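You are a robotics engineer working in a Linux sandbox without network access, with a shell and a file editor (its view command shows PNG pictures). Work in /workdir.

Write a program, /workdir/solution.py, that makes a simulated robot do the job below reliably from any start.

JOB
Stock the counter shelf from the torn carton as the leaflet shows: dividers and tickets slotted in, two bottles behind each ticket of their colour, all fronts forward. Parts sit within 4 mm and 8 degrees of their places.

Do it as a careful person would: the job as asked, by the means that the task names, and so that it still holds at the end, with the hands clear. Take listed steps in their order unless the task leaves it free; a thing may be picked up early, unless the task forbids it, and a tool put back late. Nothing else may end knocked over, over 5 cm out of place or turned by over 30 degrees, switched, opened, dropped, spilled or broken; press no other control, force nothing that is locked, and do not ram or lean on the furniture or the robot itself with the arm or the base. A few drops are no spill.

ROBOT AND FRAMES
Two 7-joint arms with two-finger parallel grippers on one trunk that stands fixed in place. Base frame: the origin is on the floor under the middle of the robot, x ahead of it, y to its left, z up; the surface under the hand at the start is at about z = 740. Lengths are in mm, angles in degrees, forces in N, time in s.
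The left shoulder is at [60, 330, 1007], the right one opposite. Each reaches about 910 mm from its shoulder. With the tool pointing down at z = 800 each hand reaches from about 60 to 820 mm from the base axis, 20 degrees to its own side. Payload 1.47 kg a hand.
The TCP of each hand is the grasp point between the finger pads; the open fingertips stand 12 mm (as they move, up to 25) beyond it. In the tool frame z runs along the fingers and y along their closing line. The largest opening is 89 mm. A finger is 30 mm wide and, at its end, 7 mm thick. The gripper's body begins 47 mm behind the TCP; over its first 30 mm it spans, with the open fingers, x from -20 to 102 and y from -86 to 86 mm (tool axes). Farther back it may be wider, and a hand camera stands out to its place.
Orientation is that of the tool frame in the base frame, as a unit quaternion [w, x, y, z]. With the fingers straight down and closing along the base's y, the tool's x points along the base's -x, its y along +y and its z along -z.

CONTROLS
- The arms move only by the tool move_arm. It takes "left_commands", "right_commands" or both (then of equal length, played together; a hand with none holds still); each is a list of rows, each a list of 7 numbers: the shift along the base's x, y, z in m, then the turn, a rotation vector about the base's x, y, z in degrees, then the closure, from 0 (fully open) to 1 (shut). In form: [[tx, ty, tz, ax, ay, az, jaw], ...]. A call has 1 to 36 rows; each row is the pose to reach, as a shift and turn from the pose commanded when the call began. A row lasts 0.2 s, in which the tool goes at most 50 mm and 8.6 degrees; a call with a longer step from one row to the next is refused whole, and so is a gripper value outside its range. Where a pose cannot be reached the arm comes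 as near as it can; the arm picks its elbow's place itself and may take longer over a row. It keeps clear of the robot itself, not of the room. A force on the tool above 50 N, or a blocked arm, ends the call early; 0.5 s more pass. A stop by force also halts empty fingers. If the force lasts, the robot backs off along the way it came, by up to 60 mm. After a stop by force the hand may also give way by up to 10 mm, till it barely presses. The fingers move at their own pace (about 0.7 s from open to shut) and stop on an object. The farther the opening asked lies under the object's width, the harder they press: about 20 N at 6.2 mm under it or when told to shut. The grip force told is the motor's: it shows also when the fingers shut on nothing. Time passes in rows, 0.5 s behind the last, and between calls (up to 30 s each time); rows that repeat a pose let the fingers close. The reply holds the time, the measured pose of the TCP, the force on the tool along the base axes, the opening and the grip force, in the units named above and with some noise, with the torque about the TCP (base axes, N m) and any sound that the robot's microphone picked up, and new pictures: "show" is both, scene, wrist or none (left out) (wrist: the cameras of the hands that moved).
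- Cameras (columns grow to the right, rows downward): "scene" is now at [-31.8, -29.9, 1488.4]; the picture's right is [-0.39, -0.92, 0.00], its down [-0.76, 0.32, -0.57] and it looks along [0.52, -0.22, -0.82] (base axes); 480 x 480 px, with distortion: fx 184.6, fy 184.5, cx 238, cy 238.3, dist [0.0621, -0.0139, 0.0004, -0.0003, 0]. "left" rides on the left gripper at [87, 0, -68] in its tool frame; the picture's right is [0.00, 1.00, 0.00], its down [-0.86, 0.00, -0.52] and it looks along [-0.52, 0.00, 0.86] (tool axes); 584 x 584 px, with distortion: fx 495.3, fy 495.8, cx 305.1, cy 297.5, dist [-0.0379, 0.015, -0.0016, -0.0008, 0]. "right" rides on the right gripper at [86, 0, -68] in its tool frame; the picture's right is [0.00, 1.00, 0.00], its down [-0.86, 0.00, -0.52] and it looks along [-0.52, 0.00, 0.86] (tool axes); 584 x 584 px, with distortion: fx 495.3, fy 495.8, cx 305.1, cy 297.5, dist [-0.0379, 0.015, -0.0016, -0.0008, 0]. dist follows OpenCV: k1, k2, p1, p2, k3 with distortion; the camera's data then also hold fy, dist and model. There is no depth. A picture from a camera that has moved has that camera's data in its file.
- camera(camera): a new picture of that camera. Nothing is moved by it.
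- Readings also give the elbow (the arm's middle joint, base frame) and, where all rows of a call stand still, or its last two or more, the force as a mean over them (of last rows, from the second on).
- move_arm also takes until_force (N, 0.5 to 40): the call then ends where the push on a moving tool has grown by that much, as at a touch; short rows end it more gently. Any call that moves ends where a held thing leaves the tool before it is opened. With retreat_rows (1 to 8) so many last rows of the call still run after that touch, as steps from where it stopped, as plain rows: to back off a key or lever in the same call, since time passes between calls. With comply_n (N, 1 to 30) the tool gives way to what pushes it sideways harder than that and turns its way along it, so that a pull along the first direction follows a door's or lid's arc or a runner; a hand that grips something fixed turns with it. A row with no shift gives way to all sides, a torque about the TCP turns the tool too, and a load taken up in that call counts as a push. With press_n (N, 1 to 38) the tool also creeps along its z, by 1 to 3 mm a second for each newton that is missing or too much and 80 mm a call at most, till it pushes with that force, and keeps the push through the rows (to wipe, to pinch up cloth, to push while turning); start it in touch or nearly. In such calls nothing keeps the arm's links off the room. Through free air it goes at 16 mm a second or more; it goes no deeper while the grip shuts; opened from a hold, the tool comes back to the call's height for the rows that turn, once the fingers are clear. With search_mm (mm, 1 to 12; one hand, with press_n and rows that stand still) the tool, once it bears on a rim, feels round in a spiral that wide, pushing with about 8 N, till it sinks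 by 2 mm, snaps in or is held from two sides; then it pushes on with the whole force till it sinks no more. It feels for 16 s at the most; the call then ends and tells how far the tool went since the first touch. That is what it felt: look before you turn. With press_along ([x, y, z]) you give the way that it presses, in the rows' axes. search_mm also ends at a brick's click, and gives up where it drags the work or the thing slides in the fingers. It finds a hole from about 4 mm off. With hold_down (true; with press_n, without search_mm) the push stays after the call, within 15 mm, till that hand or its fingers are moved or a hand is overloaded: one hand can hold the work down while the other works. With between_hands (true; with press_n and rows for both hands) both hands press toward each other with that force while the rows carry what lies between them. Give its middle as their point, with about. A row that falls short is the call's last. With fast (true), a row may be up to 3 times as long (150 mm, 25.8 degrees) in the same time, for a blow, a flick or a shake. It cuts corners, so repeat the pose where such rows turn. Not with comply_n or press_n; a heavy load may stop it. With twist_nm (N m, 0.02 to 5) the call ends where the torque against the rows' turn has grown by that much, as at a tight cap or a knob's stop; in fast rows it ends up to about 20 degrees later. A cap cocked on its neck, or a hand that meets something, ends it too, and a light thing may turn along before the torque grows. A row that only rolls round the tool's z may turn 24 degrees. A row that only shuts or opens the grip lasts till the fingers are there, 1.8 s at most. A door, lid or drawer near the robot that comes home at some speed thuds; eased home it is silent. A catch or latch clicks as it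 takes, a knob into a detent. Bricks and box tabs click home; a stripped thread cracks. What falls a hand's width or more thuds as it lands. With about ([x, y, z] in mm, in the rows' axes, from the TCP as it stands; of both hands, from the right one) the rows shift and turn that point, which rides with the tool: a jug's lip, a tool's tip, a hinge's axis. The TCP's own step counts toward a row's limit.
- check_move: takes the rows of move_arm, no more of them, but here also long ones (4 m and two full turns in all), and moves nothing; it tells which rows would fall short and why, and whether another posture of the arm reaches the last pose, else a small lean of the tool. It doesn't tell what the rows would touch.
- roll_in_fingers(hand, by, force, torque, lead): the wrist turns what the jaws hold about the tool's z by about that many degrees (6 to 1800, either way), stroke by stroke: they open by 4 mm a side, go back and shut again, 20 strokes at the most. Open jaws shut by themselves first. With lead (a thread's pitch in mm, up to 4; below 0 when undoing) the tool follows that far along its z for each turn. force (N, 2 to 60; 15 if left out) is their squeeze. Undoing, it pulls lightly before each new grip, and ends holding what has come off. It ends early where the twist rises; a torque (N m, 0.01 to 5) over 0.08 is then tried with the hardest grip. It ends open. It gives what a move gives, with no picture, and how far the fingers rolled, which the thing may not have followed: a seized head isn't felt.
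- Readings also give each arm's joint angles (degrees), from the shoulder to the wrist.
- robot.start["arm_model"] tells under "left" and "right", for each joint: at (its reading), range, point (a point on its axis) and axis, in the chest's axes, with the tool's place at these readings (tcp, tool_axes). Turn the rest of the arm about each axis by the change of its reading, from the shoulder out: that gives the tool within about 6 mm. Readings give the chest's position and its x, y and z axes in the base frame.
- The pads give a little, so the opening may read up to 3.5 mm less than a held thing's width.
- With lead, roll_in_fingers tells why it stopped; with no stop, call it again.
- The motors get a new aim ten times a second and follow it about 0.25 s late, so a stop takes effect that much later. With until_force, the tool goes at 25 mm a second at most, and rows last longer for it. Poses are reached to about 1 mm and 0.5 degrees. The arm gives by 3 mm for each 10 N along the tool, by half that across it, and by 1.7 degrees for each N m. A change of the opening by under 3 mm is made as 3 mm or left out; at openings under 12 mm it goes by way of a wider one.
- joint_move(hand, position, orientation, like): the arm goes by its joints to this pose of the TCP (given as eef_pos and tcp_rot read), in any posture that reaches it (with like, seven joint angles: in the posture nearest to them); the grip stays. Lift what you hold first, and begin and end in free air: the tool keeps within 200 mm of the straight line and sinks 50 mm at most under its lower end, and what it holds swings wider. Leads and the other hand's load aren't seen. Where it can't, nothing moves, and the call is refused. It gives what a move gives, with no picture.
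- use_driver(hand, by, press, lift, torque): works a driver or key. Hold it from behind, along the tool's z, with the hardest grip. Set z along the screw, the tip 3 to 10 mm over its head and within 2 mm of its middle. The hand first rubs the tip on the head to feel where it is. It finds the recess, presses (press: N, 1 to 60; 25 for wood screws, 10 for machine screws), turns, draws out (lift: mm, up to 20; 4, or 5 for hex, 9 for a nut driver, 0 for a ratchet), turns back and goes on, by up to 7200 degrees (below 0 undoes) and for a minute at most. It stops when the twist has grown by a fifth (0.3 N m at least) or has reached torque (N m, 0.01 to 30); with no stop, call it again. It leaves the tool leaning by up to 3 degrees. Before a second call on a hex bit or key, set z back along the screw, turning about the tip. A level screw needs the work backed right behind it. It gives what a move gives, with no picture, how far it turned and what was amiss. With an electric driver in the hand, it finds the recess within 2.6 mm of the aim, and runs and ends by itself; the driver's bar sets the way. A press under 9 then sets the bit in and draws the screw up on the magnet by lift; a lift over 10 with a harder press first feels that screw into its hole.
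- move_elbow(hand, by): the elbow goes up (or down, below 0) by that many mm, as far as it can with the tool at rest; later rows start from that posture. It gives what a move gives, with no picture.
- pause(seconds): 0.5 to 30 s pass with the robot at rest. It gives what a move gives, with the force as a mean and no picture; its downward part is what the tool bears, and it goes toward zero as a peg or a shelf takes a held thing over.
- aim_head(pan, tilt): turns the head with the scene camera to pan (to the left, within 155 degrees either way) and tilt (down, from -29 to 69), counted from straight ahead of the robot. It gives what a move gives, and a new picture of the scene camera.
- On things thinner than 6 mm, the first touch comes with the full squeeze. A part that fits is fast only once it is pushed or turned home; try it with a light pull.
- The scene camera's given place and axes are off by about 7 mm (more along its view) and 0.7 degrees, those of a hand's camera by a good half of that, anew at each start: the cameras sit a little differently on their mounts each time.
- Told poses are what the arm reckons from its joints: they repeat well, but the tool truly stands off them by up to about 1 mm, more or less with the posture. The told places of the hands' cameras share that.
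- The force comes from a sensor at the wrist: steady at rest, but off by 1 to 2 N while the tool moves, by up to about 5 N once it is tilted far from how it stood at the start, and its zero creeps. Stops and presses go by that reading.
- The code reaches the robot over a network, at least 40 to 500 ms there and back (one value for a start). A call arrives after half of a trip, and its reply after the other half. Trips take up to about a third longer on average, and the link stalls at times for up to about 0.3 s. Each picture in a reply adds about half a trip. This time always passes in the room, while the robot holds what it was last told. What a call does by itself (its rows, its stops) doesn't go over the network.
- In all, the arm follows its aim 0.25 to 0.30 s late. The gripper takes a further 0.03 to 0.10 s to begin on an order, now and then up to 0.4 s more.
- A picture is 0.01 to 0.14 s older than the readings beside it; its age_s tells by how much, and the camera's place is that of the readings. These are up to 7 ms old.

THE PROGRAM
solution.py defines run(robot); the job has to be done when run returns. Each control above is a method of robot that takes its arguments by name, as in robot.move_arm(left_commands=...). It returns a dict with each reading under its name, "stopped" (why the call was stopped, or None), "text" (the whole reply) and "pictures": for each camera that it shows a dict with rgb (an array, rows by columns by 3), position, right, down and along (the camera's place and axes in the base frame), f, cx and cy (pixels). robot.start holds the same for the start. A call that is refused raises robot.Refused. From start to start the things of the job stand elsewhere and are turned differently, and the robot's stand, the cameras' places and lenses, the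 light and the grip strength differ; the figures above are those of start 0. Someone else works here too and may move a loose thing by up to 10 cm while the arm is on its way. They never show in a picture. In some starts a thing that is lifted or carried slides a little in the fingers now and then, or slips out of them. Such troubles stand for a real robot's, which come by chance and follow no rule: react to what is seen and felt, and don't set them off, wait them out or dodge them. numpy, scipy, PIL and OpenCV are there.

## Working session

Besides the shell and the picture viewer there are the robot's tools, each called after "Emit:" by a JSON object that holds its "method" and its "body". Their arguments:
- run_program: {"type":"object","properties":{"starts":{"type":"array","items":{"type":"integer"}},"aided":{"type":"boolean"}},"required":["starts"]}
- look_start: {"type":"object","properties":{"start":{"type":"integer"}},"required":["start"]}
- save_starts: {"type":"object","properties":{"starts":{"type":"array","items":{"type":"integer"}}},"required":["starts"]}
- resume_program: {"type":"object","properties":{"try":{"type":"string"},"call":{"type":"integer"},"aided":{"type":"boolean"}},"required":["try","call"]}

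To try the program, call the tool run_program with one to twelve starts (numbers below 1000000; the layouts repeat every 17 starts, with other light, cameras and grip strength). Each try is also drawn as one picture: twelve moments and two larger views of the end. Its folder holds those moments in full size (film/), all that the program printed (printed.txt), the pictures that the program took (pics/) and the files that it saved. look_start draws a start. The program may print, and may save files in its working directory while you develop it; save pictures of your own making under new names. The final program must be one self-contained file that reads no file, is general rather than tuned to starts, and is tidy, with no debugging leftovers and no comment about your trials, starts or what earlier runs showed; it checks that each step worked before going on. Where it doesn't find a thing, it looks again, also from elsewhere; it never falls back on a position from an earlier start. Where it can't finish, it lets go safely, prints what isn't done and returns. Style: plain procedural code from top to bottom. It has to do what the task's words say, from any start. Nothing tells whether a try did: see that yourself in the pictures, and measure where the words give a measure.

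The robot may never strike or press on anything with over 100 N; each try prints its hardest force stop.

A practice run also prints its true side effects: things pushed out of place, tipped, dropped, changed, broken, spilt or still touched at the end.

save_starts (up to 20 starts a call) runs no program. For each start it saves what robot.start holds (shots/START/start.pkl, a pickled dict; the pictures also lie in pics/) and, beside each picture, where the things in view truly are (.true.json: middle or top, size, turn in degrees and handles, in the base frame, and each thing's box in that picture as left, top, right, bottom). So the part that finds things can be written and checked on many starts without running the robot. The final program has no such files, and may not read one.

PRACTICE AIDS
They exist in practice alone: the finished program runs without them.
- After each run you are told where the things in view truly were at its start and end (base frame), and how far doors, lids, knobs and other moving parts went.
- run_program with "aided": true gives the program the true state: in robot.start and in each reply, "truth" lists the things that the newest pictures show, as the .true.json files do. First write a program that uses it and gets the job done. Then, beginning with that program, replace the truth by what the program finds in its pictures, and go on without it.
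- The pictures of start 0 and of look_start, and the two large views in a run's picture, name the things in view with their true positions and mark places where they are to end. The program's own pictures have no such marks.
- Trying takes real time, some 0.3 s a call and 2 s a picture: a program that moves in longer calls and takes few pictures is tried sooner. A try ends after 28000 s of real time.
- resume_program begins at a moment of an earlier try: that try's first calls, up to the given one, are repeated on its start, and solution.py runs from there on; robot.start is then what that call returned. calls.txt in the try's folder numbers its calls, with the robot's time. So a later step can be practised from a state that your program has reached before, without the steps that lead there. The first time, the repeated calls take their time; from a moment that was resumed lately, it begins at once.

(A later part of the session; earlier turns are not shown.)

```bash
cd /workdir && cat src/e_parts.py
```

```text
# ------------------------------------------------------------------ finding the parts

VOXEL = 6.0
ROUGH = ((6, 8), (5, 0), (3, 0))
SURE = 0.7
FINE = ((3, 0), (2, 0), (2, 0))
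PRINT_LEVELS = {"pink": 0.017, "yellow": 0.021, "blue": 0.027, "black": 0.026, "name": 0.016}
# The colour channel that shows a bottle's label best, and the label's brightness from the foot up, a digit for every 3 mm.
LABELS = {"pink": (1, "20031474564476655543333333454256789"), "yellow": (2, "68863333333333221138988997997995100"),
          "blue": (1, "42212324435557414652488666725769501"), "black": (0, "01122122533058377157612098034222222")}
BARCODE = "11159878897333333333333333333333333"


def within(points, boxes):
    local = np.einsum("bij,nbj->nbi", boxes[:, :3], points[:, None] - boxes[:, 3])
    return (abs(local) <= boxes[:, 4]).all(2).any(1)


def table_height():
    return TABLE_HEIGHT if world["shelf"]["pose"] is None else world["shelf"]["pose"][2, 3]


def floor_under(point):
    """The height of the table, or of the floor of the shelf or the carton, under a point."""
    for kind in ("shelf", "carton", "rack"):
        half = SHAPES[kind]["boxes"][0, 4]
        if world[kind]["pose"] is not None and (abs(apply(inverse(world[kind]["pose"]), point)[:2]) < half[:2]).all():
            return table_height() + 2 * half[2]
    return table_height()


def showing(part, views, most=6):
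    """The nearest few views that have the part in the picture."""
    ends = apply(part["pose"], np.outer((0.3, 0.6, 0.9), Z) * part["shape"]["height"])
    good = [view for view in views if np.sum(cues_at(view, ends) != UNSEEN) >= 2]
    return sorted(good, key=lambda view: np.linalg.norm(view["told"][:3, 3] - ends[1]))[:most]


def colour_support(part, views):
    """The share of the part's visible skin that has its colour."""
    skin = part["shape"]["middles"][1:-1, ::2].reshape(-1, 3) * (0.85, 0.85, 1)
    normals = part["shape"]["normals"][1:-1, ::2].reshape(-1, 3)
    agree = []
    for view in views:
        eye = apply(inverse(part["pose"]), eye_of(view))
        points = apply(part["pose"], skin[np.sum(unit(eye - skin) * normals, 1) > 0.15])
        points = points[~screened(eye_of(view), points, boxes_of(others(part)))]
        cues = cues_at(view, points)
        agree += list(cues[cues != UNSEEN] == CUE[part["colour"]])
    return np.sum(agree) / (len(agree) + 5)


def is_possible(part):
    """Whether the part, at its pose, is above the table and not inside something else."""
    core = apply(part["pose"], part["shape"]["mesh"][2:-2, ::10].reshape(-1, 3) * (0.5, 0.5, 1)) if part["kind"] == "bottle" else middle_of(part)[None]
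    return lowest_of(part) > table_height() - 5 and not within(core, grown(boxes_of(others(part)), -1)).any()


def likeness(part, views):
    """From 0 to 1, how well the views bear out the part at its pose."""
    if not views or not is_possible(part):
        return 0.0
    return edge_support(part, views) * (min(1.0, colour_support(part, views) / (0.25 if part["kind"] == "bottle" else 0.12)) if part["colour"] else 1.0)


def best_fit(part, guesses, views, slack):
    """Fit the part from each guessed pose, and again from all round the best while that is middling. Returns its likeness there."""
    best = (0.0, guesses[0])
    spread = np.minimum(slack, (7, 7, 5, 7, 7, 7))
    for _ in range(4):
        for part["pose"] in guesses:
            near = showing(part, views)
            if near:
                fit([part], near, ROUGH, slack)
                best = max(best, (likeness(part, near), part["pose"]), key=lambda entry: entry[0])
        part["pose"] = best[1]
        if not 0.45 < best[0] < 0.8:
            break
        jolts = world["random"].normal(0, spread, (10, 6))
        guesses = [shifted(turned_about(part["pose"], turn(jolt[3:]), middle_of(part)), jolt[:3]) for jolt in jolts]
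    near = showing(part, views)
    if near:
        fit([part], near, ROUGH + FINE, slack)
    return likeness(part, near)


def lowest_of(part):
    return apply(part["pose"], part["shape"]["mesh"])[..., 2].min()


def settle(part, believed):
    """A bottle that all but stands on its floor, or a plate that all but lies on it, does so exactly.

    The fingers set a bottle's heading more truly than pictures tell it, so that heading is kept unless it is clearly wrong.
    """
    middle, floor, normal = middle_of(part), floor_under(middle_of(part)), part["pose"][:3, 1]
    part["squared"] = part["squared"] and abs(wrapped(bearing(part["pose"][:3, 0]) - bearing(believed[:3, 0]))) < 6
    if part["kind"] == "bottle" and tilt_of(part["pose"][:3, 2]) < 3 and abs(part["pose"][2, 3] - floor) < 3.5:
        part["pose"] = standing(*middle[:2], floor, bearing((believed if part["squared"] else part["pose"])[:3, 0]))
    elif part["kind"] != "bottle":
        if tilt_of(abs(normal)) < 3.5 and middle[2] < floor + 3.8:
            part["pose"] = turned_about(part["pose"], turn(np.cross(normal, Z), np.degrees(np.sign(normal[2]))), middle)
        if lowest_of(part) < floor + 1.5 and tilt_of(abs(normal)) < 40:
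            part["pose"] = shifted(part["pose"], Z * (floor - lowest_of(part)))


def play_of(part):
    """The part's pose and, for a plate, that pose leaning either way or not quite down."""
    if part["kind"] == "bottle":
        return [part["pose"]]
    foot, level = np.r_[middle_of(part)[:2], lowest_of(part)], np.cross(part["pose"][:3, 1], Z)
    return [turned_about(part["pose"], turn(level, lean), foot) for lean in (0, 5, -5, 9, -9)] + [shifted(part["pose"], Z * 5)]


def refit(part, views):
    """Fit the part where it is believed to be, or else near there. Returns its likeness."""
    if not views:
        return 0.0
    believed, tried = part["pose"], []
    seats = [seat for seat in seats_of(part) if 0.5 < difference(seat, believed)[0] < 12 and difference(seat, believed)[1] < 20]
    for part["pose"] in [pose for start in [believed] + seats for pose in play_of(dict(part, pose=start))]:
        fit([part], views, FINE, FREE)
        tried.append((likeness(part, views), part["pose"]))
    score, pose = max(tried, key=lambda entry: entry[0])
    fallen = part["kind"] == "bottle" and tilt_of(believed[:3, 2]) > 10
    if score < (0.85 if fallen else 0.8):
        wider = best_fit(part, [believed] + (bottle_guesses(middle_of(part), believed[:3, 2]) if fallen else []), views, FREE)
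        if wider > score + 0.03:
            score, pose = wider, part["pose"]
            part["evidence"] *= not fallen
    part["pose"] = pose if score >= SURE else believed
    settle(part, believed)
    return score


def face_of(part, view, side, low, high):
    """A band across the part's front (side -1) or back (side 1) as the view shows it, and which of its points are well seen."""
    half, depth = (15, 15) if part["kind"] == "bottle" else (17, 2)
    points = apply(part["pose"], lattice(np.arange(-half, half + 1), [side * depth], np.arange(low, high))[:, 0])
    seen = in_sight(view, points.reshape(-1, 3), part, 3).reshape(points.shape[:2])
    frontal = unit(eye_of(view) - middle_of(part)) @ part["pose"][:3, 1] * side > 0.45
    return sampled(view["tones"], project(view, points)), seen & frontal


def print_on(part, view, side, low, high, level):
    """How richly printed a band across a face looks: above 0 if more than the level, 0 if it is not well seen."""
    face, seen = face_of(part, view, side, low - 3, high + 3)
    seen = ndimage.binary_erosion(seen, iterations=3)
    if seen.mean() < (0.11 if part["kind"] == "bottle" else 0.25):
        return 0.0
    face = np.log(face ** 2 + 0.45)
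    detail = np.linalg.norm(cv2.GaussianBlur(face, (0, 0), 1) - cv2.GaussianBlur(face, (0, 0), 2), axis=2)
    return np.clip(np.log(np.percentile(detail[seen], 55) / PRINT_LEVELS[level] + 1e-3), -0.8, 0.8)


def label_on(bottle, view, side):
    """Above 0 if a face of the bottle looks like its label, below 0 if it looks like its barcode."""
    channel, label = LABELS[bottle["colour"]]
    face, seen = face_of(bottle, view, side, 3, 108)
    seen = seen[3:-3].reshape(-1, len(label), 3).all((0, 2)).astype(float)
    profiles = np.array([face[3:-3, :, channel].reshape(-1, len(label), 3).mean((0, 2)), list(label), list(BARCODE)], float)
    bands = unit(seen * (profiles - ndimage.gaussian_filter1d(profiles * seen, 2) / (ndimage.gaussian_filter1d(seen, 2) + 1e-6)))
    return bands[0] @ (bands[1] - bands[2]) * seen.mean() + 0.5 * print_on(bottle, view, side, 44, 73, bottle["colour"])


def upside_down(part):
    return part["pose"] @ frame(Z * part["shape"]["height"], turn(Y, 180))


def read_divider(divider, views):
    """A divider has its round corners at the top. They are too faint where it stands on the bare table, but the shelf will show them."""
    believed, support = divider["pose"], edge_support(divider, views)
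    faint = abs(believed[2, 2]) > 0.9 and floor_under(middle_of(divider)) == table_height()
    divider["pose"] = upside_down(divider)
    if edge_support(divider, views) < support + 0.005 + (1 if faint else 0.045) * believed[2, 2]:
        divider["pose"] = believed
    divider["faced"] = True


def read_ticket(ticket, views):
    """A ticket has its price on the front and its name at the top."""
    front = 0.5 * ticket["faced"] - sum(side * print_on(ticket, view, side, 14, 30, ticket["colour"]) for view in views for side in (-1, 1))
    if abs(front) > 0.4:
        ticket.update(pose=ticket["pose"] @ standing(0, 0, 0, 180 * (front < 0)), faced=ticket["faced"] and front > 0)
        top = 0.5 * ticket["faced"] + sum(print_on(ticket, view, -1, 33, 40, "name") - print_on(ticket, view, -1, 3, 10, "name") for view in views)
        if abs(top) > 0.4:
            ticket.update(faced=True, pose=ticket["pose"] if top > 0 else upside_down(ticket))


def read_bottle(bottle, views):
    """A bottle has its label on the front and its barcode on the back. What is clearly seen adds to what was seen before."""
    front = -sum(side * label_on(bottle, view, side) for view in views for side in (-1, 1))
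    print("FACING", round(front, 2)) if abs(front) < 0.8 or front * bottle["evidence"] < -0.1 else None
    front = bottle["evidence"] + front * (abs(front) > 0.3)
    bottle.update(pose=bottle["pose"] @ standing(0, 0, 0, 180 * (front < 0)), evidence=min(abs(front), 1.1),
                  faced=abs(front) > 0.55 and tilt_of(bottle["pose"][:3, 2]) < 10)


def read_facing(part, views):
    """Turn the part's pose so that its front and top are where the views show them. It stays unfaced if they do not."""
    {"divider": read_divider, "ticket": read_ticket, "bottle": read_bottle}[part["kind"]](part, views)


def voxels_of(views):
    """The points over the table, with the cue that each view sees there."""
    points = lattice(*(np.arange(low, high, VOXEL) for low, high in AREA), TABLE_HEIGHT + np.arange(3, 200, VOXEL)).astype(np.float32)
    return points, np.array([cues_at(view, points) for view in views])


def cloud_of(part, views, voxels):
    """For each voxel that no known thing fills, how surely the views show the part's colour there."""
    points, cues = voxels
    cloud = np.zeros(points.shape[:3], np.float32)
    cue = CUE[part["colour"] or "grey"]
    likely = (cues == cue).sum(0) >= np.maximum(2, 0.3 * (cues != UNSEEN).sum(0))
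    known = boxes_of(others(part))
    filled = np.concatenate([grown(boxes_of([thing]), 1 if thing["kind"] in MARKS else 4) for thing in others(part)])
    spots = np.argwhere(likely)
    for piece in np.array_split(spots, len(spots) // 3000 + 1):
        index = tuple(piece.T)
        seen = np.array([layer[index] for layer in cues])
        counts = np.array([~screened(eye_of(view), points[index], known) for view in views]) & (seen != UNSEEN)
        share = np.sum(counts & (seen == cue), 0) / (counts.sum(0) + 0.7)
        cloud[index] = share * ~within(points[index], filled)
    return cloud


def best_rod(cloud, points, tilts):
    """The middle and direction of the bottle-long line that runs through the most of the cloud."""
    thin = ndimage.gaussian_filter(cloud, 1.5, mode="constant") - 0.7 * ndimage.gaussian_filter(cloud, 5.0, mode="constant")
    spots = np.argwhere(thin > 0.1)
    if tilts == [0]:
        spots = spots[abs(points[tuple(spots.T)][:, 2] - TABLE_HEIGHT - 88) < VOXEL]
    best = (0.1, None)
    for tilt in tilts if len(spots) else []:
        for way in np.linspace(0, 360, 1 + int(24 * np.sin(np.radians(tilt))), endpoint=False):
            direction = turn(heading(way), tilt) @ Z
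            line = spots[:, None] + np.outer(np.linspace(-48, 48, 9), direction) / VOXEL
            score = ndimage.map_coordinates(thin, line.T, order=1).mean(0)
            if score.max() > best[0]:
                best = (score.max(), (points[tuple(spots[score.argmax()])].astype(float), direction))
    return best[1]


def bottle_guesses(middle, direction):
    """Poses along a rod of colour. The colour is weakest near a bottle's foot, so they are also slid that way."""
    across, floor = unit(np.cross(direction, Z + 0.01 * X)), floor_under(middle)
    guesses = [frame(middle - axis * (67 + slide), turn(axis, roll) @ np.c_[across, np.cross(axis, across), axis])
               for axis in (direction, -direction) for roll in (0, 45, 90, 135) for slide in (0, 11, 22)]
    if abs(direction[2]) < 0.3 and middle[2] < floor + 40:
        guesses += [frame(np.r_[(middle - axis * (67 + slide))[:2], floor + height], turn(axis, roll) @ np.c_[across, np.cross(axis, across), axis])
                    for axis in unit(np.outer((1, -1), direction) * (1, 1, 0)) for roll, height in ((0, 15), (90, 25)) for slide in (0, 11, 22)]
    return guesses


def search_bottle(part, views, voxels, upright):
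    """Look for a bottle of the part's colour that is not known yet: upright, or in any pose and then also on a weaker likeness."""
    cloud, points = cloud_of(part, views, voxels), voxels[0]
    best = (SURE if upright else 0.52, None)
    for _ in range(6 if upright else 4):
        rod = best_rod(cloud, points, [0] if upright else list(range(0, 91, 15)))
        if rod is None or best[0] > SURE:
            break
        middle, direction = rod
        if upright:
            score = best_fit(part, [standing(*middle[:2], floor_under(middle), yaw) for yaw in range(0, 180, 30)], views, LEVEL)
        else:
            score = best_fit(part, bottle_guesses(middle, direction), views, FREE)
        if score > best[0]:
            best = (score, part["pose"])
        offset = points - middle
        cloud[np.linalg.norm(offset - (offset @ direction).clip(-50, 50)[..., None] * direction, axis=-1) < 18] = 0
    part["pose"] = best[1]


def free_sockets(part):
    taken = grown(boxes_of([plate for plate in others(part) if plate["kind"] in ("divider", "ticket")]), 8)
    return [pose for pose in socket_poses(part["kind"]) if not within(apply(pose, [Z * 20, Z * 30 + X * 20, Z * 30 - X * 20]), taken).any()]


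def seats_of(part):
    """The poses in which the shelf or the rack could hold the part."""
    seats = [place["pose"] for place in world["places"] if place["kind"] == part["kind"]]
    return seats if part["kind"] == "bottle" else seats + free_sockets(part)


def unexplained_edges(part, view):
    """The view with the part's cue only along edges that could be the part's and belong to nothing known."""
    cue = CUE[part["colour"] or "grey"]
    edges = cv2.Canny(np.uint8((view["tones"] * 150).clip(0, 255)), 12, 28, L2gradient=True) > 0
    region = ndimage.binary_fill_holes(ndimage.maximum_filter(view["cues"] == cue, 7))
    edges &= region & ~ndimage.minimum_filter(region, 15) if part["colour"] else ndimage.maximum_filter(view["cues"] == cue, 7)
    known = np.uint8(view["cues"] == UNSEEN)
    for thing in others(part, world["carton"]):
        if "edges" in thing["shape"]:
            for pixel in project(view, outline_of(thing, view)[0]).round().astype(int).tolist():
                cv2.circle(known, pixel, 3, 1, -1)
        else:
            for outline in project(view, corners(grown(boxes_of([thing]), 1.5))):
                cv2.fillConvexPoly(known, cv2.convexHull(outline.clip(-5000, 5000).astype(np.int32)), 1)
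    near = cv2.distanceTransform(np.uint8(~edges | (known > 0)), cv2.DIST_L2, 3) < 3.5
    return dict(view, cues=np.where(near, cue, known * UNSEEN).astype(np.uint8))


def plate_guesses(part, cloud, points, keenness, count=250000):
    """Poses at which the plate's outline runs through the cloud, bred from random ones, best first."""
    random = world["random"]
    half_width, height = part["shape"]["boxes"][0, 4, 0], part["shape"]["height"]
    outline = dotted([[(x, 0, z) for x, z, _ in line] for line in rim(0, 0, half_width, height / 2, 0)], half_width / 5)[0].astype(np.float32)
    weights = (cloud ** 3 * keenness).ravel().astype(float)
    if weights.sum() == 0:
        return []
    tilts = np.where(random.random(count) < 0.5, random.normal(90, 12, count), random.uniform(-90, 90, count))
    turns = Rotation.from_euler("ZXY", np.c_[random.uniform(0, 180, count), tilts, random.normal(0, 25, count)], degrees=True)
    middles = points.reshape(-1, 3)[random.choice(len(weights), count, p=weights / weights.sum())] - turns.apply(random.choice(outline, count))
    for spread in (1.0, 0.8, 0.6, 0.45, 0.3, 0.2, 0):
        dots = outline @ turns.as_matrix().transpose(0, 2, 1).astype(np.float32)
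        middles[:, 2] = np.maximum(middles[:, 2], table_height() + 1.5 - dots[..., 2].min(1))
        dots += (middles - points[0, 0, 0])[:, None]
        score = ndimage.map_coordinates(ndimage.gaussian_filter(cloud ** 2, spread), dots.T / VOXEL, order=1, mode="nearest").mean(0)
        order = np.argsort(-score)
        kinds = np.c_[middles[order] / 14, abs(turns.apply(Y)[order]) * 4, abs(turns.apply(X)[order]) * 4].round()
        best = order[np.sort(np.unique(kinds, axis=0, return_index=True)[1])[:300]]
        guesses = [frame(middles[i], turns[i].as_matrix()) @ frame(-Z * height / 2) for i in best[:12]]
        best = np.repeat(best, 60)
        middles = middles[best] + random.normal(0, 3.5 * spread, (len(best), 3))
        turns = turns[best] * Rotation.from_rotvec(random.normal(0, spread, (len(best), 3)) / (9, half_width / 3.5, half_width / 3.5))
    return guesses


def search_plate(part, views, spot):
    """Look for a divider or ticket in any pose, most keenly round the spot where it was lost."""
    edge_views = [unexplained_edges(part, view) for view in views]
    voxels = voxels_of(edge_views)
    cloud, distances = cloud_of(part, edge_views, voxels), np.linalg.norm(voxels[0] - spot, axis=-1)
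    guesses = [guess for nearness in (70, 1000) for guess in plate_guesses(part, cloud * np.exp(-distances / nearness / 15), voxels[0], np.exp(-distances / nearness))]
    guesses += [upside_down(dict(part, pose=guess)) for guess in guesses if part["kind"] == "divider"]
    guesses += [pose for seat in seats_of(part) + [part["last_pose"]] if seat is not None for pose in play_of(dict(part, pose=seat))]
    if best_fit(part, guesses, views, FREE) < SURE:
        part["pose"] = None
    return part["pose"] is not None
```

```bash
cd /workdir && cat src/f_travel.py src/g_looking.py
```

```text
# ------------------------------------------------------------------ keeping clear of things

MAP_CORNER = np.array([0, -1100])
MAP_SIZE = np.array([1200, 1700])
CLEAR_SPOT = np.array([480.0, -330.0, 1130.0])
WALLS = (440.0, -605.0)  # the back and right walls, from the middle of the shelf


def relief(things):
    """The height of the highest thing over each square millimetre of the table."""
    heights = np.full(MAP_SIZE, table_height(), np.float32)
    boxes = boxes_of(things)
    for box, ends in zip(boxes, corners(boxes)[..., :2]):
        (x0, y0), (x1, y1) = (np.clip(end - MAP_CORNER, 0, MAP_SIZE).astype(int) for end in (ends.min(0), ends.max(0) + 1))
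        start = (lattice(np.arange(x0, x1) + MAP_CORNER[0], np.arange(y0, y1) + MAP_CORNER[1], [0.0])[:, :, 0] - box[3]) @ box[:3].T
        low, high = ((side * box[4] - start) / (box[:3, 2] + 1e-9) for side in (-1, 1))
        enter, leave = np.minimum(low, high).max(2), np.maximum(low, high).min(2)
        heights[x0:x1, y0:y1] = np.maximum(heights[x0:x1, y0:y1], np.where(enter < leave, leave, 0))
    return heights


def widened(heights, margin):
    return cv2.dilate(heights, np.ones((2 * margin + 1, 2 * margin + 1), np.uint8))


def height_at(heights, points):
    cells = np.clip(np.round(points[..., :2]) - MAP_CORNER, 0, MAP_SIZE - 1).astype(int)
    return heights[cells[..., 0], cells[..., 1]]


def skin_of(boxes, spacing):
    """Points all over the faces of the boxes."""
    points = []
    for box in boxes:
        grid = lattice(*(np.linspace(-1, 1, int(2 * half / spacing) + 2) for half in box[4])).reshape(-1, 3)
        points.append(box[3] + (grid[abs(grid).max(1) == 1] * box[4]) @ box[:3])
    return np.concatenate(points)


@functools.cache
def hand_points(width):
    return np.concatenate([skin_of(finger_boxes(width), 5), skin_of(PALM_BOXES, 8)])


def headroom(pose, points, heights):
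    """How far the points, carried by the tool at this pose, are above the relief."""
    points = apply(pose, points)
    if world["shelf"]["pose"] is not None:
        x, y, _ = apply(inverse(world["shelf"]["pose"]), points).T
        if x.max() > WALLS[0] or y.min() < WALLS[1]:
            return -np.inf
    return (points[:, 2] - height_at(heights, points)).min()


def route(end, points, heights, bow):
    """Up, across in a bow and down again, just so high that the points stay above the relief."""
    start = world["commanded"]
    aside = heading(bearing(end[:3, 3] - start[:3, 3] + X * 0.1) + 90)
    level = min(start[2, 3], end[2, 3])
    while level < 1260:
        first, last = (shifted(pose, Z * max(0, level - pose[2, 3])) for pose in (start, end))
        line = [first] + between(first, last)
        across = [shifted(pose, aside * bow * np.sin(t)) for pose, t in zip(line, np.linspace(0, np.pi, len(line)))]
        up, across, down = ([eased(pose, pose[:3, 3]) for pose in leg] for leg in (between(start, first), across, between(last, end)))
        lack = -min(headroom(pose, points, heights) for pose in across)
        if min(pose[0, 3] for pose in across) < min(start[0, 3], end[0, 3], TABLE_FRONT + 90) - 1:
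            return None
        if lack <= 0:
            return up + across + across[-1:] + down[:-1] + [end]
        level += min(lack + 3, 60)
    return None


def travel(end, width=None, load=None):
    """Take the hand, and what it holds, over everything to the pose. Returns what move returns."""
    heights = widened(relief(others(load)), 16)
    points = hand_points(round(max(width or 0, opening())))
    if load is not None:
        points = np.concatenate([points, skin_of(placed(load["shape"]["boxes"], inverse(load["grip"])), 8)])
    floor = table_height() + (140 if load is None or load["kind"] == "bottle" else 0)
    bows = (0, 70, -70, 140, -140)
    routes = (route(end, points, np.maximum(heights, floor) + 32, bow) for bow in bows)
    routes = (poses for poses in routes if poses)
    if load is None:
        poses = next(routes, None)
    else:
        poses = min(routes, default=None, key=lambda poses: np.sum(
            1 + ((height_at(heights, np.array(poses)[:, :3, 3]) - table_height()) / 45) ** 2))
    return move(poses, width) if poses else "short"


def raise_elbow():
    """Bring the elbow back over the arm's own plane when it has drifted to one side. The hand swings wide meanwhile, so it first goes high and clear."""
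    joints = world["reply"]["right_joint angles"]
    if abs(joints[2]) < 45 or abs(joints[1]) < 10:
        return
    yaw = np.clip(yaw_and_swing(world["commanded"])[0], -290, -40)
    travel(frame(CLEAR_SPOT, tool_rotation(yaw)))
    if np.linalg.norm(measured_pose()[:3, 3] - CLEAR_SPOT) > 50:
        return
    try:
        world["reply"] = world["robot"].joint_move(hand="right", position=world["reply"]["right_eef_pos"], orientation=world["reply"]["right_tcp_rot"],
                                                   like=[0.0, -10.0, 0.0, 105.0, 0.0, 80.0, float(-yaw - 180)])
    except world["robot"].Refused:
        return
    world["commanded"] = measured_pose()


# ------------------------------------------------------------------ looking

# Places of the hand for an overview (x, y, yaw). Those on the right are counted from the shelf's y.
LEFT_OUTLOOKS = ((450, -200, -20), (380, 120, -30), (450, 150, -60), (410, -80, -90), (380, -110, -60), (580, -110, -60), (450, -140, -100))
RIGHT_OUTLOOKS = ((600, -200, -120), (640, -290, -160), (560, -60, -200), (630, -80, -250), (410, -280, -270), (340, -300, -310),
                  (480, -360, -330), (560, -360, -320))
LEAST_SCORE = {"shelf": 0.7, "rack": 0.3, "carton": 0.3, "leaflet": 0.2}


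def snapshot():
    return view_from(world["robot"].camera(camera="right")["pictures"]["right"])


def look_from(poses):
    views = []
    for pose in poses:
        travel(pose, WIDE_OPEN)
        views.append(snapshot())
        raise_elbow()
    return views


def outlooks(places, shift):
    poses = [frame((x + shift[0], y + shift[1], 1150), tool_rotation(yaw, -Y * 9)) for x, y, yaw in places]
    return [eased(pose, pose[:3, 3]) for pose in poses]


def overview(shift=(0, 0)):
    """Views of the whole table. The shelf is found on the way, as it tells where the wall is."""
    views = look_from(outlooks(LEFT_OUTLOOKS, shift))
    if world["shelf"]["pose"] is None:
        score, pose = locate("shelf", views)
        if score < LEAST_SCORE["shelf"]:
            return views
        world["shelf"]["pose"] = pose
    return views + look_from(outlooks(RIGHT_OUTLOOKS, (shift[0], world["shelf"]["pose"][1, 3] + shift[1])))


def find_fixtures():
    """Find shelf, rack, carton and leaflet. Returns the views, or None if one stays unfound."""
    views = []
    for shift in ((0, 0), (60, 50), (-30, -50)):
        views += overview(shift)
        for kind in MARKS:
            score, pose = locate(kind, views)
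            world[kind]["pose"] = pose if score > LEAST_SCORE[kind] else None
        if all(world[kind]["pose"] is not None for kind in MARKS):
            return views
    return None


def calibrate():
    """Fit the shelf, the rack and the camera's seat from close by. Returns the views, or None on a poor fit."""
    shelf, rack = world["shelf"], world["rack"]
    views = []
    for aside in (0, -25):
        views += look_from([viewpoint(apply(thing["pose"], (x, 0, 35)), yaw + aside, 31, 340) for thing, x, yaw in (
            (shelf, 0, -250), (shelf, -20, -170), (shelf, -20, -90), (shelf, 0, -20), (rack, 0, -10), (rack, 0, -90), (rack, 0, -170))])
        for stages in (((4, 14), (4, 8)), ((3, 4), (3, 0), (2, 0), (2, 0)), ()):
            for plate, pose in zip(parts("divider") + parts("ticket"), socket_poses("divider") + socket_poses("ticket")):
                plate["pose"] = pose
            fit([shelf, rack], views, stages, calibrate=True)
        if min(edge_support(shelf, views), edge_support(rack, views)) > SURE:
            return views
    return None


def read_tickets(views):
    """Give each ticket in the rack the colour that it shows."""
    tickets = parts("ticket")
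    shares = np.zeros((len(tickets), len(LANES)))
    for (i, ticket), (j, colour) in itertools.product(enumerate(tickets), enumerate(LANES)):
        ticket["colour"] = colour
        shares[i, j] = colour_support(ticket, showing(ticket, views))
    for i, j in zip(*optimize.linear_sum_assignment(-shares)):
        tickets[i]["colour"] = list(LANES)[j]


def find_bottles(views):
    voxels = voxels_of(views)
    for upright, bottle in itertools.product((True, False), parts("bottle")):
        if bottle["pose"] is None:
            search_bottle(bottle, views, voxels, upright)


def vantages(part):
    """Three viewpoints: one that shows a face of the part well, and two that are as unlike it as can be."""
    middle = middle_of(part)
    points = apply(part["pose"], part["shape"]["mesh"][1:-1, 2::5].reshape(-1, 3))
    boxes, heights = boxes_of(others(part)), widened(relief(others()), 16)
    poses = [viewpoint(middle, yaw, tilt, 300) for yaw, tilt in itertools.product(range(0, 360, 15), (20, 35, 50, 60))]
    poses = [pose for pose in poses if reachable(pose) and headroom(pose, hand_points(WIDE_OPEN), heights) > 32]
    if not poses:
        return []
    eyes = np.array([apply(pose, LENS) for pose in poses])
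    sights = unit(eyes - middle)
    frontal = sights @ -part["pose"][:3, 1]
    merit = (0.4 + abs(frontal)) * np.array([1.1 - screened(eye, points, boxes).mean() for eye in eyes])
    chosen = [np.argmax(merit * (1 + 0.2 * np.sign(frontal)))]
    for _ in range(2):
        chosen.append(np.argmax(merit * np.linalg.norm(sights[:, None] - sights[chosen], axis=2).min(1)))
    poses = sorted((poses[i] for i in chosen), key=lambda pose: yaw_and_swing(pose)[0])
    now, low, high = (yaw_and_swing(pose)[0] for pose in (world["commanded"], poses[0], poses[-1]))
    return poses if abs(now - low) < abs(now - high) else poses[::-1]


def inspect(part):
    """Look at the part from close by and bring its pose and facing up to date. False if it is not there."""
    part["views"] = look_from(vantages(part))
    if refit(part, part["views"]) < SURE:
        return False
    read_facing(part, part["views"])
    return True
```

```bash
cd /workdir && cat src/h_planning.py
```

```text
# ------------------------------------------------------------------ choosing a grip

HOVER = 80.0
TICKET_DROP = 7.0  # the fingers do not fit beside a ticket's slot, so it is let go this far above its seat
FAIR_COST = {"divider": 35, "ticket": 20, "bottle": 34}
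ROOM = ((6, 20, 0), (4, 14, 3), (2, 9, 7), (1, 7, 11))  # margin round the fingers, their opening beyond the part, cost
PADS = {  # closing axis, middle of the pads on the part (x, z), cost
    "bottle": [(Y, 0, z, cost) for z, cost in ((87, 0), (95, 1), (75, 3), (102, 5), (110, 11), (122, 18), (137, 26))]
    + [(X, 0, z, cost) for z, cost in ((75, 25), (87, 26), (60, 26), (100, 30), (40, 34), (120, 40))],
    "divider": [(Y, x, z, abs(x) / 2 + abs(z - 30) / 2) for x in (0, -20, 20, -45, 45, -62, 62) for z in (30, 38, 46, 18, 56, 2)]
    + [(Z, x, 29, 30 + abs(x) / 3) for x in (0, -15, 15, -30, 30, -42, 42)],
    "ticket": [(Y, x, z, abs(x) / 2 + min(2 * abs(z - 33), 24)) for x in (0, -12, 12, -25, 25) for z in (31, 33, 35, 37, 40, 42, 21, 10, 0)]
    + [(X, 0, z, 30 + abs(z - 28) / 2) for z in (28, 21, 35, 14, 7)] + [(Z, x, 21, 34 + abs(x) / 2) for x in (0, -9, 9, -17, 17)],
}
# How far below the middle of a lying part the fingers reach when they take it by its sides, and the cost.
DEPTHS = {"bottle": ((11, 0), (5, 6)), "divider": ((4, 0), (1, 4)), "ticket": ((4, 0), (1, 4))}


def width_at(part, axis, height):
    mesh = part["shape"]["mesh"][1:-1]
    if axis[2]:
        return part["shape"]["height"]
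    return 2 * np.interp(height + np.array([-12, 0, 12]), mesh[:, 0, 2], (mesh @ axis).max(1)).max()


def grips(part):
    """The ways to take the part from above, cheapest first.

    Each has the tool's pose on the part once it is held (grip) and before the fingers have
    turned it straight (entry), the part's width between the pads and the gap needed to get there.
    """
    found, up = [], part["pose"][2, :3]
    lying = abs(up[1]) > 0.6
    for axis, x, z, cost in PADS[part["kind"]]:
        width, by_faces = width_at(part, axis, z), bool(axis[1])
        twists = (0,)
        if part["kind"] == "bottle":
            twists = (0, -15, 15, -30, 30) if by_faces and tilt_of(up) < 1 else (0, -25, 25) if abs(up[2]) < 0.15 else twists
        depths = DEPTHS[part["kind"]] if lying and not by_faces else ((np.inf, 0),) * (by_faces or part["kind"] == "bottle")
        if abs(axis @ up) > 0.9:
            continue
        ways = [turn(axis, angle) @ (-Y if axis[2] else -Z) for angle in range(-180, 180, 5)]
        for way, flip, twist, (depth, shallowness) in itertools.product([way for way in ways if tilt_of(Z * -(way @ up)) < 66], (-1, 1), twists, depths):
            rotation = np.c_[np.cross(flip * axis, way), flip * axis, way]
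            excess = max(0, 12 * abs(way[1]) + 14 * abs(rotation[1, 0]) - depth)
            grip = frame((x, excess * np.sign(up[1]), z) + way * (12 - fingertip(width)), rotation)
            found.append(dict(cost=cost + abs(twist) + shallowness + (tilt_of(Z * -(way @ up)) / 12) ** 2, grip=grip,
                              entry=turned_about(grip, turn(up, twist), Z * z), width=width, gap=width + abs(twist) * 0.75,
                              exact=by_faces and not twist, edgewise=not by_faces and part["kind"] != "bottle"))
    return sorted(found, key=lambda choice: choice["cost"])


def strain(pose, rise):
    """How awkward it is for the arm to be at the pose, to come to it along the fingers, and to rise from it."""
    if not (reachable(pose) and reachable(pose @ frame(-Z * HOVER)) and reachable(shifted(pose, Z * rise))):
        return np.inf
    return max(0, 280 - stretch(pose)) / 10 + max(0, abs(yaw_and_swing(pose)[0] - azimuth(pose[:3, 3]) + 168) - 110) / 8


def room_for(pose, gap, width, maps):
    """The cost of the best room that the fingers have at the pose, and how far they may open there."""
    for (_, extra, cost), heights in zip(ROOM, maps):
        opened = round(min(gap + extra, WIDE_OPEN))
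        if all(headroom(pose @ frame(-Z * back), hand_points(jaws), heights) > 0.8
               for back, jaws in ((0, opened), (0, round(width)), (HOVER / 2, opened), (HOVER, opened))):
            return cost, opened
    return np.inf, None


def plan_for(part, goals, exact, ignored=()):
    """The cheapest way to take the part to one of the goals (cost, pose), or None."""
    if not goals:
        return None
    heights = relief(others(part, *ignored))
    maps = [widened(heights, margin) for margin, _, _ in ROOM]
    body, palm = grown(part["shape"]["boxes"], 3), skin_of(PALM_BOXES[:3], 10)
    drop = TICKET_DROP if exact and part["kind"] == "ticket" and not is_near(part, goals[0][1]) else 0
    best, least = None, np.inf
    for choice in grips(part):
        if choice["cost"] >= least:
            break
        source = part["pose"] @ choice["entry"]
        cost = choice["cost"] + strain(source, 30)
        if cost >= least or (exact and not choice["exact"]) or within(apply(choice["grip"], palm), body).any():
            continue
        tightness, opened = room_for(source, choice["gap"], choice["width"], maps)
        for goal_cost, goal in goals if cost + tightness < least else []:
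            target = shifted(goal @ choice["grip"], Z * drop)
            lean = tilt_of(-target[:3, 2])
            total = cost + tightness + goal_cost + (lean / 12) ** 2
            if total < least and lean < (50 if exact else 66):
                total += strain(target, 90)
                if total < least:
                    crowding, released = room_for(target, choice["gap"], choice["width"], maps)
                    if total + crowding < least:
                        least = total + crowding
                        best = dict(choice, cost=least, opened=opened, released=released, goal=goal, target=target)
    return best


def parking_spots(part, room):
    """A few free spots on the table, away from shelf and rack and well within reach, each with its cost."""
    spots = lattice(np.arange(TABLE_FRONT + 50 + room, 720, 20), np.arange(-800, 0, 20), [table_height()]).reshape(-1, 3)
    span = np.linalg.norm((spots - SHOULDER)[:, :2], axis=1)
    heights, fixtures = relief(others(part)), relief([world["shelf"], world["rack"]])
    costs = np.linalg.norm(spots - middle_of(part), axis=1) / 80 + np.maximum(0, 380 - span) / 20
    for margin, cost, relevant in ((room, np.inf, heights), (room + 25, 6, heights), (90, 8, fixtures), (130, 3, fixtures)):
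        costs[height_at(widened(relevant, margin), spots) > table_height() + 1] += cost
    costs[(span > 650) | (apply(inverse(world["shelf"]["pose"]), spots)[:, 1] < WALLS[1] + 130)] = np.inf
    return [(costs[i], spots[i]) for i in np.argsort(costs)[:25:5]]


def standing_goals(part, quarter_turns=(0,)):
    """Where the part can be stood and taken up again: a bottle on the table, a plate in a free socket of the rack."""
    if part["kind"] == "bottle":
        return [(cost + abs(heading(yaw)[1]), standing(*spot, yaw)) for cost, spot in parking_spots(part, 45) for yaw in range(0, 360, 30)]
    half_width, _, half_height = part["shape"]["boxes"][0, 4]
    stances = [frame(Z * (half_width if quarters else half_height), turn(Z, yaw) @ turn(Y, 90 * quarters)) @ frame(-Z * half_height)
               for quarters in quarter_turns for yaw in (0, 180)]
    return [(max(0, np.linalg.norm((socket[:3, 3] - SHOULDER)[:2]) - 660) / 5, socket @ stance) for socket in free_sockets(part) for stance in stances]


def lying_goals(part):
    """Where the part can be laid on the table: on a face or, a bottle, on its narrow side. The side that is up now stays up."""
    half, up = (corners(part["shape"]["boxes"]).max((0, 1)) * (1, 1, 0.5)), part["pose"][2, :3]
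    stances = [frame(Z * half[1], turn(X, np.copysign(90, up[1])))]
    if part["kind"] == "bottle" and abs(up[0]) > 0.5:
        stances.append(frame(Z * half[0], turn(Y, np.copysign(90, -up[0]))))
    return [(cost, standing(*spot, yaw) @ stance @ frame(-Z * half[2]))
            for cost, spot in parking_spots(part, 42 if part["kind"] == "ticket" else 80)[:3:2] for stance in stances for yaw in range(0, 360, 45)]


def leading_to(part, goals, further):
    """Those of the goals from which one of the further goals can be reached, with that move's cost added."""
    plans = [plan_for(dict(part, pose=pose), further, False, [part] + parts("bottle")) for _, pose in goals]
    return [(cost + plan["cost"], pose) for (cost, pose), plan in zip(goals, plans) if plan]


def stages(part, place):
    """The goals for the part's next move, best first: its place, else stances from which it can be gripped better.

    Each comes with whether it is the place itself, and the cost from which the next ones are preferred.
    """
    direct = place is not None and part["faced"]
    if direct:
        yield goals_at(place, part), True, np.inf if is_near(part, place["pose"]) else FAIR_COST[part["kind"]] + 15 * part["moves"]
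    goals = standing_goals(part)
    yield goals, False, np.inf
    if direct:
        yield goals_at(place, part), True, np.inf
    if not plan_for(part, [(0, shifted(part["pose"], Z * 10))], False, parts("bottle")):
        return
    if part["kind"] != "bottle":
        stances = standing_goals(part, (-1, 1))
        on_end = leading_to(part, stances, goals)
        yield on_end, False, np.inf
        yield leading_to(part, [stance for stance in stances if not any(stance[1] is pose for _, pose in on_end)], on_end), False, np.inf
        goals = goals + [(cost + 40, pose) for cost, pose in on_end]
    yield leading_to(part, lying_goals(part), goals), False, np.inf


def ways_out(part, heights):
    """The straight shifts by which a fallen part can slide to a more open spot within reach, best first."""
    middle, skin = middle_of(part), skin_of(placed(grown(part["shape"]["boxes"], -1.5), part["pose"]), 6)
    room = cv2.distanceTransform(np.uint8(heights < floor_under(middle) + 10), cv2.DIST_L2, 3)

    def merit(shift):
        x, y, _ = middle + shift
        to_wall = apply(inverse(world["shelf"]["pose"]), middle + shift)[1] - WALLS[1]
        return min(height_at(room, middle + shift), to_wall, x - TABLE_FRONT, 125) - max(0, np.hypot(x - SHOULDER[0], y - SHOULDER[1]) - 640)

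    def caught(shift):
        return np.sum(height_at(heights, skin + shift) > skin[:, 2] + 1)

    ways = []
    for way in range(0, 360, 10):
        shifts = list(itertools.takewhile(lambda shift: caught(shift) <= caught(0), np.outer(np.arange(5, 250, 5), heading(way))))
        ways += [max(shifts[4:], key=lambda shift: merit(shift) - np.linalg.norm(shift) / 12)] if shifts[4:] else []
    return sorted(ways, key=lambda shift: np.linalg.norm(shift) / 12 - merit(shift))


def drag_plan(part):
    """The pose in which the shut fingers press on top of a fallen part, and the shift that takes it into the open. None if there is none."""
    heights = relief(others(part))
    own, near = relief([part]), widened(heights, 3)
    spots = apply(part["pose"], np.outer((0.47, 0.3, 0.65, 0.12, 0.88), Z) * part["shape"]["height"])
    spots[:, 2] = height_at(widened(own, 3), spots)
    for shift in ways_out(part, heights)[:12]:
        for spot, lean, yaw in itertools.product(spots, (0, 15, 30, 45, 60), range(0, 360, 15)):
            rotation = turn(heading(azimuth(spot) - 90), lean) @ tool_rotation(azimuth(spot) - 180 + wrapped(yaw))
            start = frame(spot, rotation) @ frame(-Z * fingertip(0))
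            path = [shifted(start, Z * 50)] + [shifted(start, shift * t) for t in np.linspace(0, 1, 8)]
            if all(reachable(pose) and headroom(pose, hand_points(0), near) > 0.5 for pose in path):
                return start, shift
    return None


def shelf_places():
    """What goes where, with the leaflet's step: dividers, tickets, back row, front row."""
    steps = [[("divider", None, standing(0, y, SHELF_FLOOR, 0)) for y in DIVIDER_SLOTS[::-1]],
             [("ticket", colour, standing(TICKET_SLOT[0], y, TICKET_SLOT[1], -90)) for colour, y in LANES.items()]]
    steps += [[("bottle", colour, standing(x, y, SHELF_FLOOR, -90)) for colour, y in LANES.items()] for x in BOTTLE_ROWS]
    return [dict(step=step, kind=kind, colour=colour, pose=world["shelf"]["pose"] @ pose, tries=0)
            for step, spots in enumerate(steps) for kind, colour, pose in spots]


def offset_from(part, place):
    """How far the part is from the place, in distance and angle. A divider may stand either way round."""
    middle = frame(Z * part["shape"]["height"] / 2)
    turns = (0, 180) if part["kind"] == "divider" else (0,)
    return min((difference(part["pose"] @ standing(0, 0, 0, yaw) @ middle, place["pose"] @ middle) for yaw in turns), key=lambda pair: pair[1])


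def goals_at(place, part):
    """Where to set the part down for this place.

    A bottle may be set down short of its place, where the one behind it leaves the fingers more room, and be eased back later.
    """
    if place["kind"] == "divider":
        return [(0, place["pose"] @ standing(0, 0, 0, yaw)) for yaw in (0, 180)]
    if place["kind"] == "ticket":
        return [(0, place["pose"])]
    shorts = (0,) if is_near(part, place["pose"]) else (0, 4, 8, 11)
    return [(min(short, 4 + short / 4), place["pose"] @ frame(-Y * short)) for short in shorts]


def is_near(part, pose):
    """Whether the part can be eased into the pose without being lifted out."""
    distance, angle = difference(part["pose"], pose)
    if part["kind"] == "bottle":
        return distance < 18 and angle < 30 and tilt_of(part["pose"][:3, 2]) < 1
    return distance < 4 and angle < 14
```

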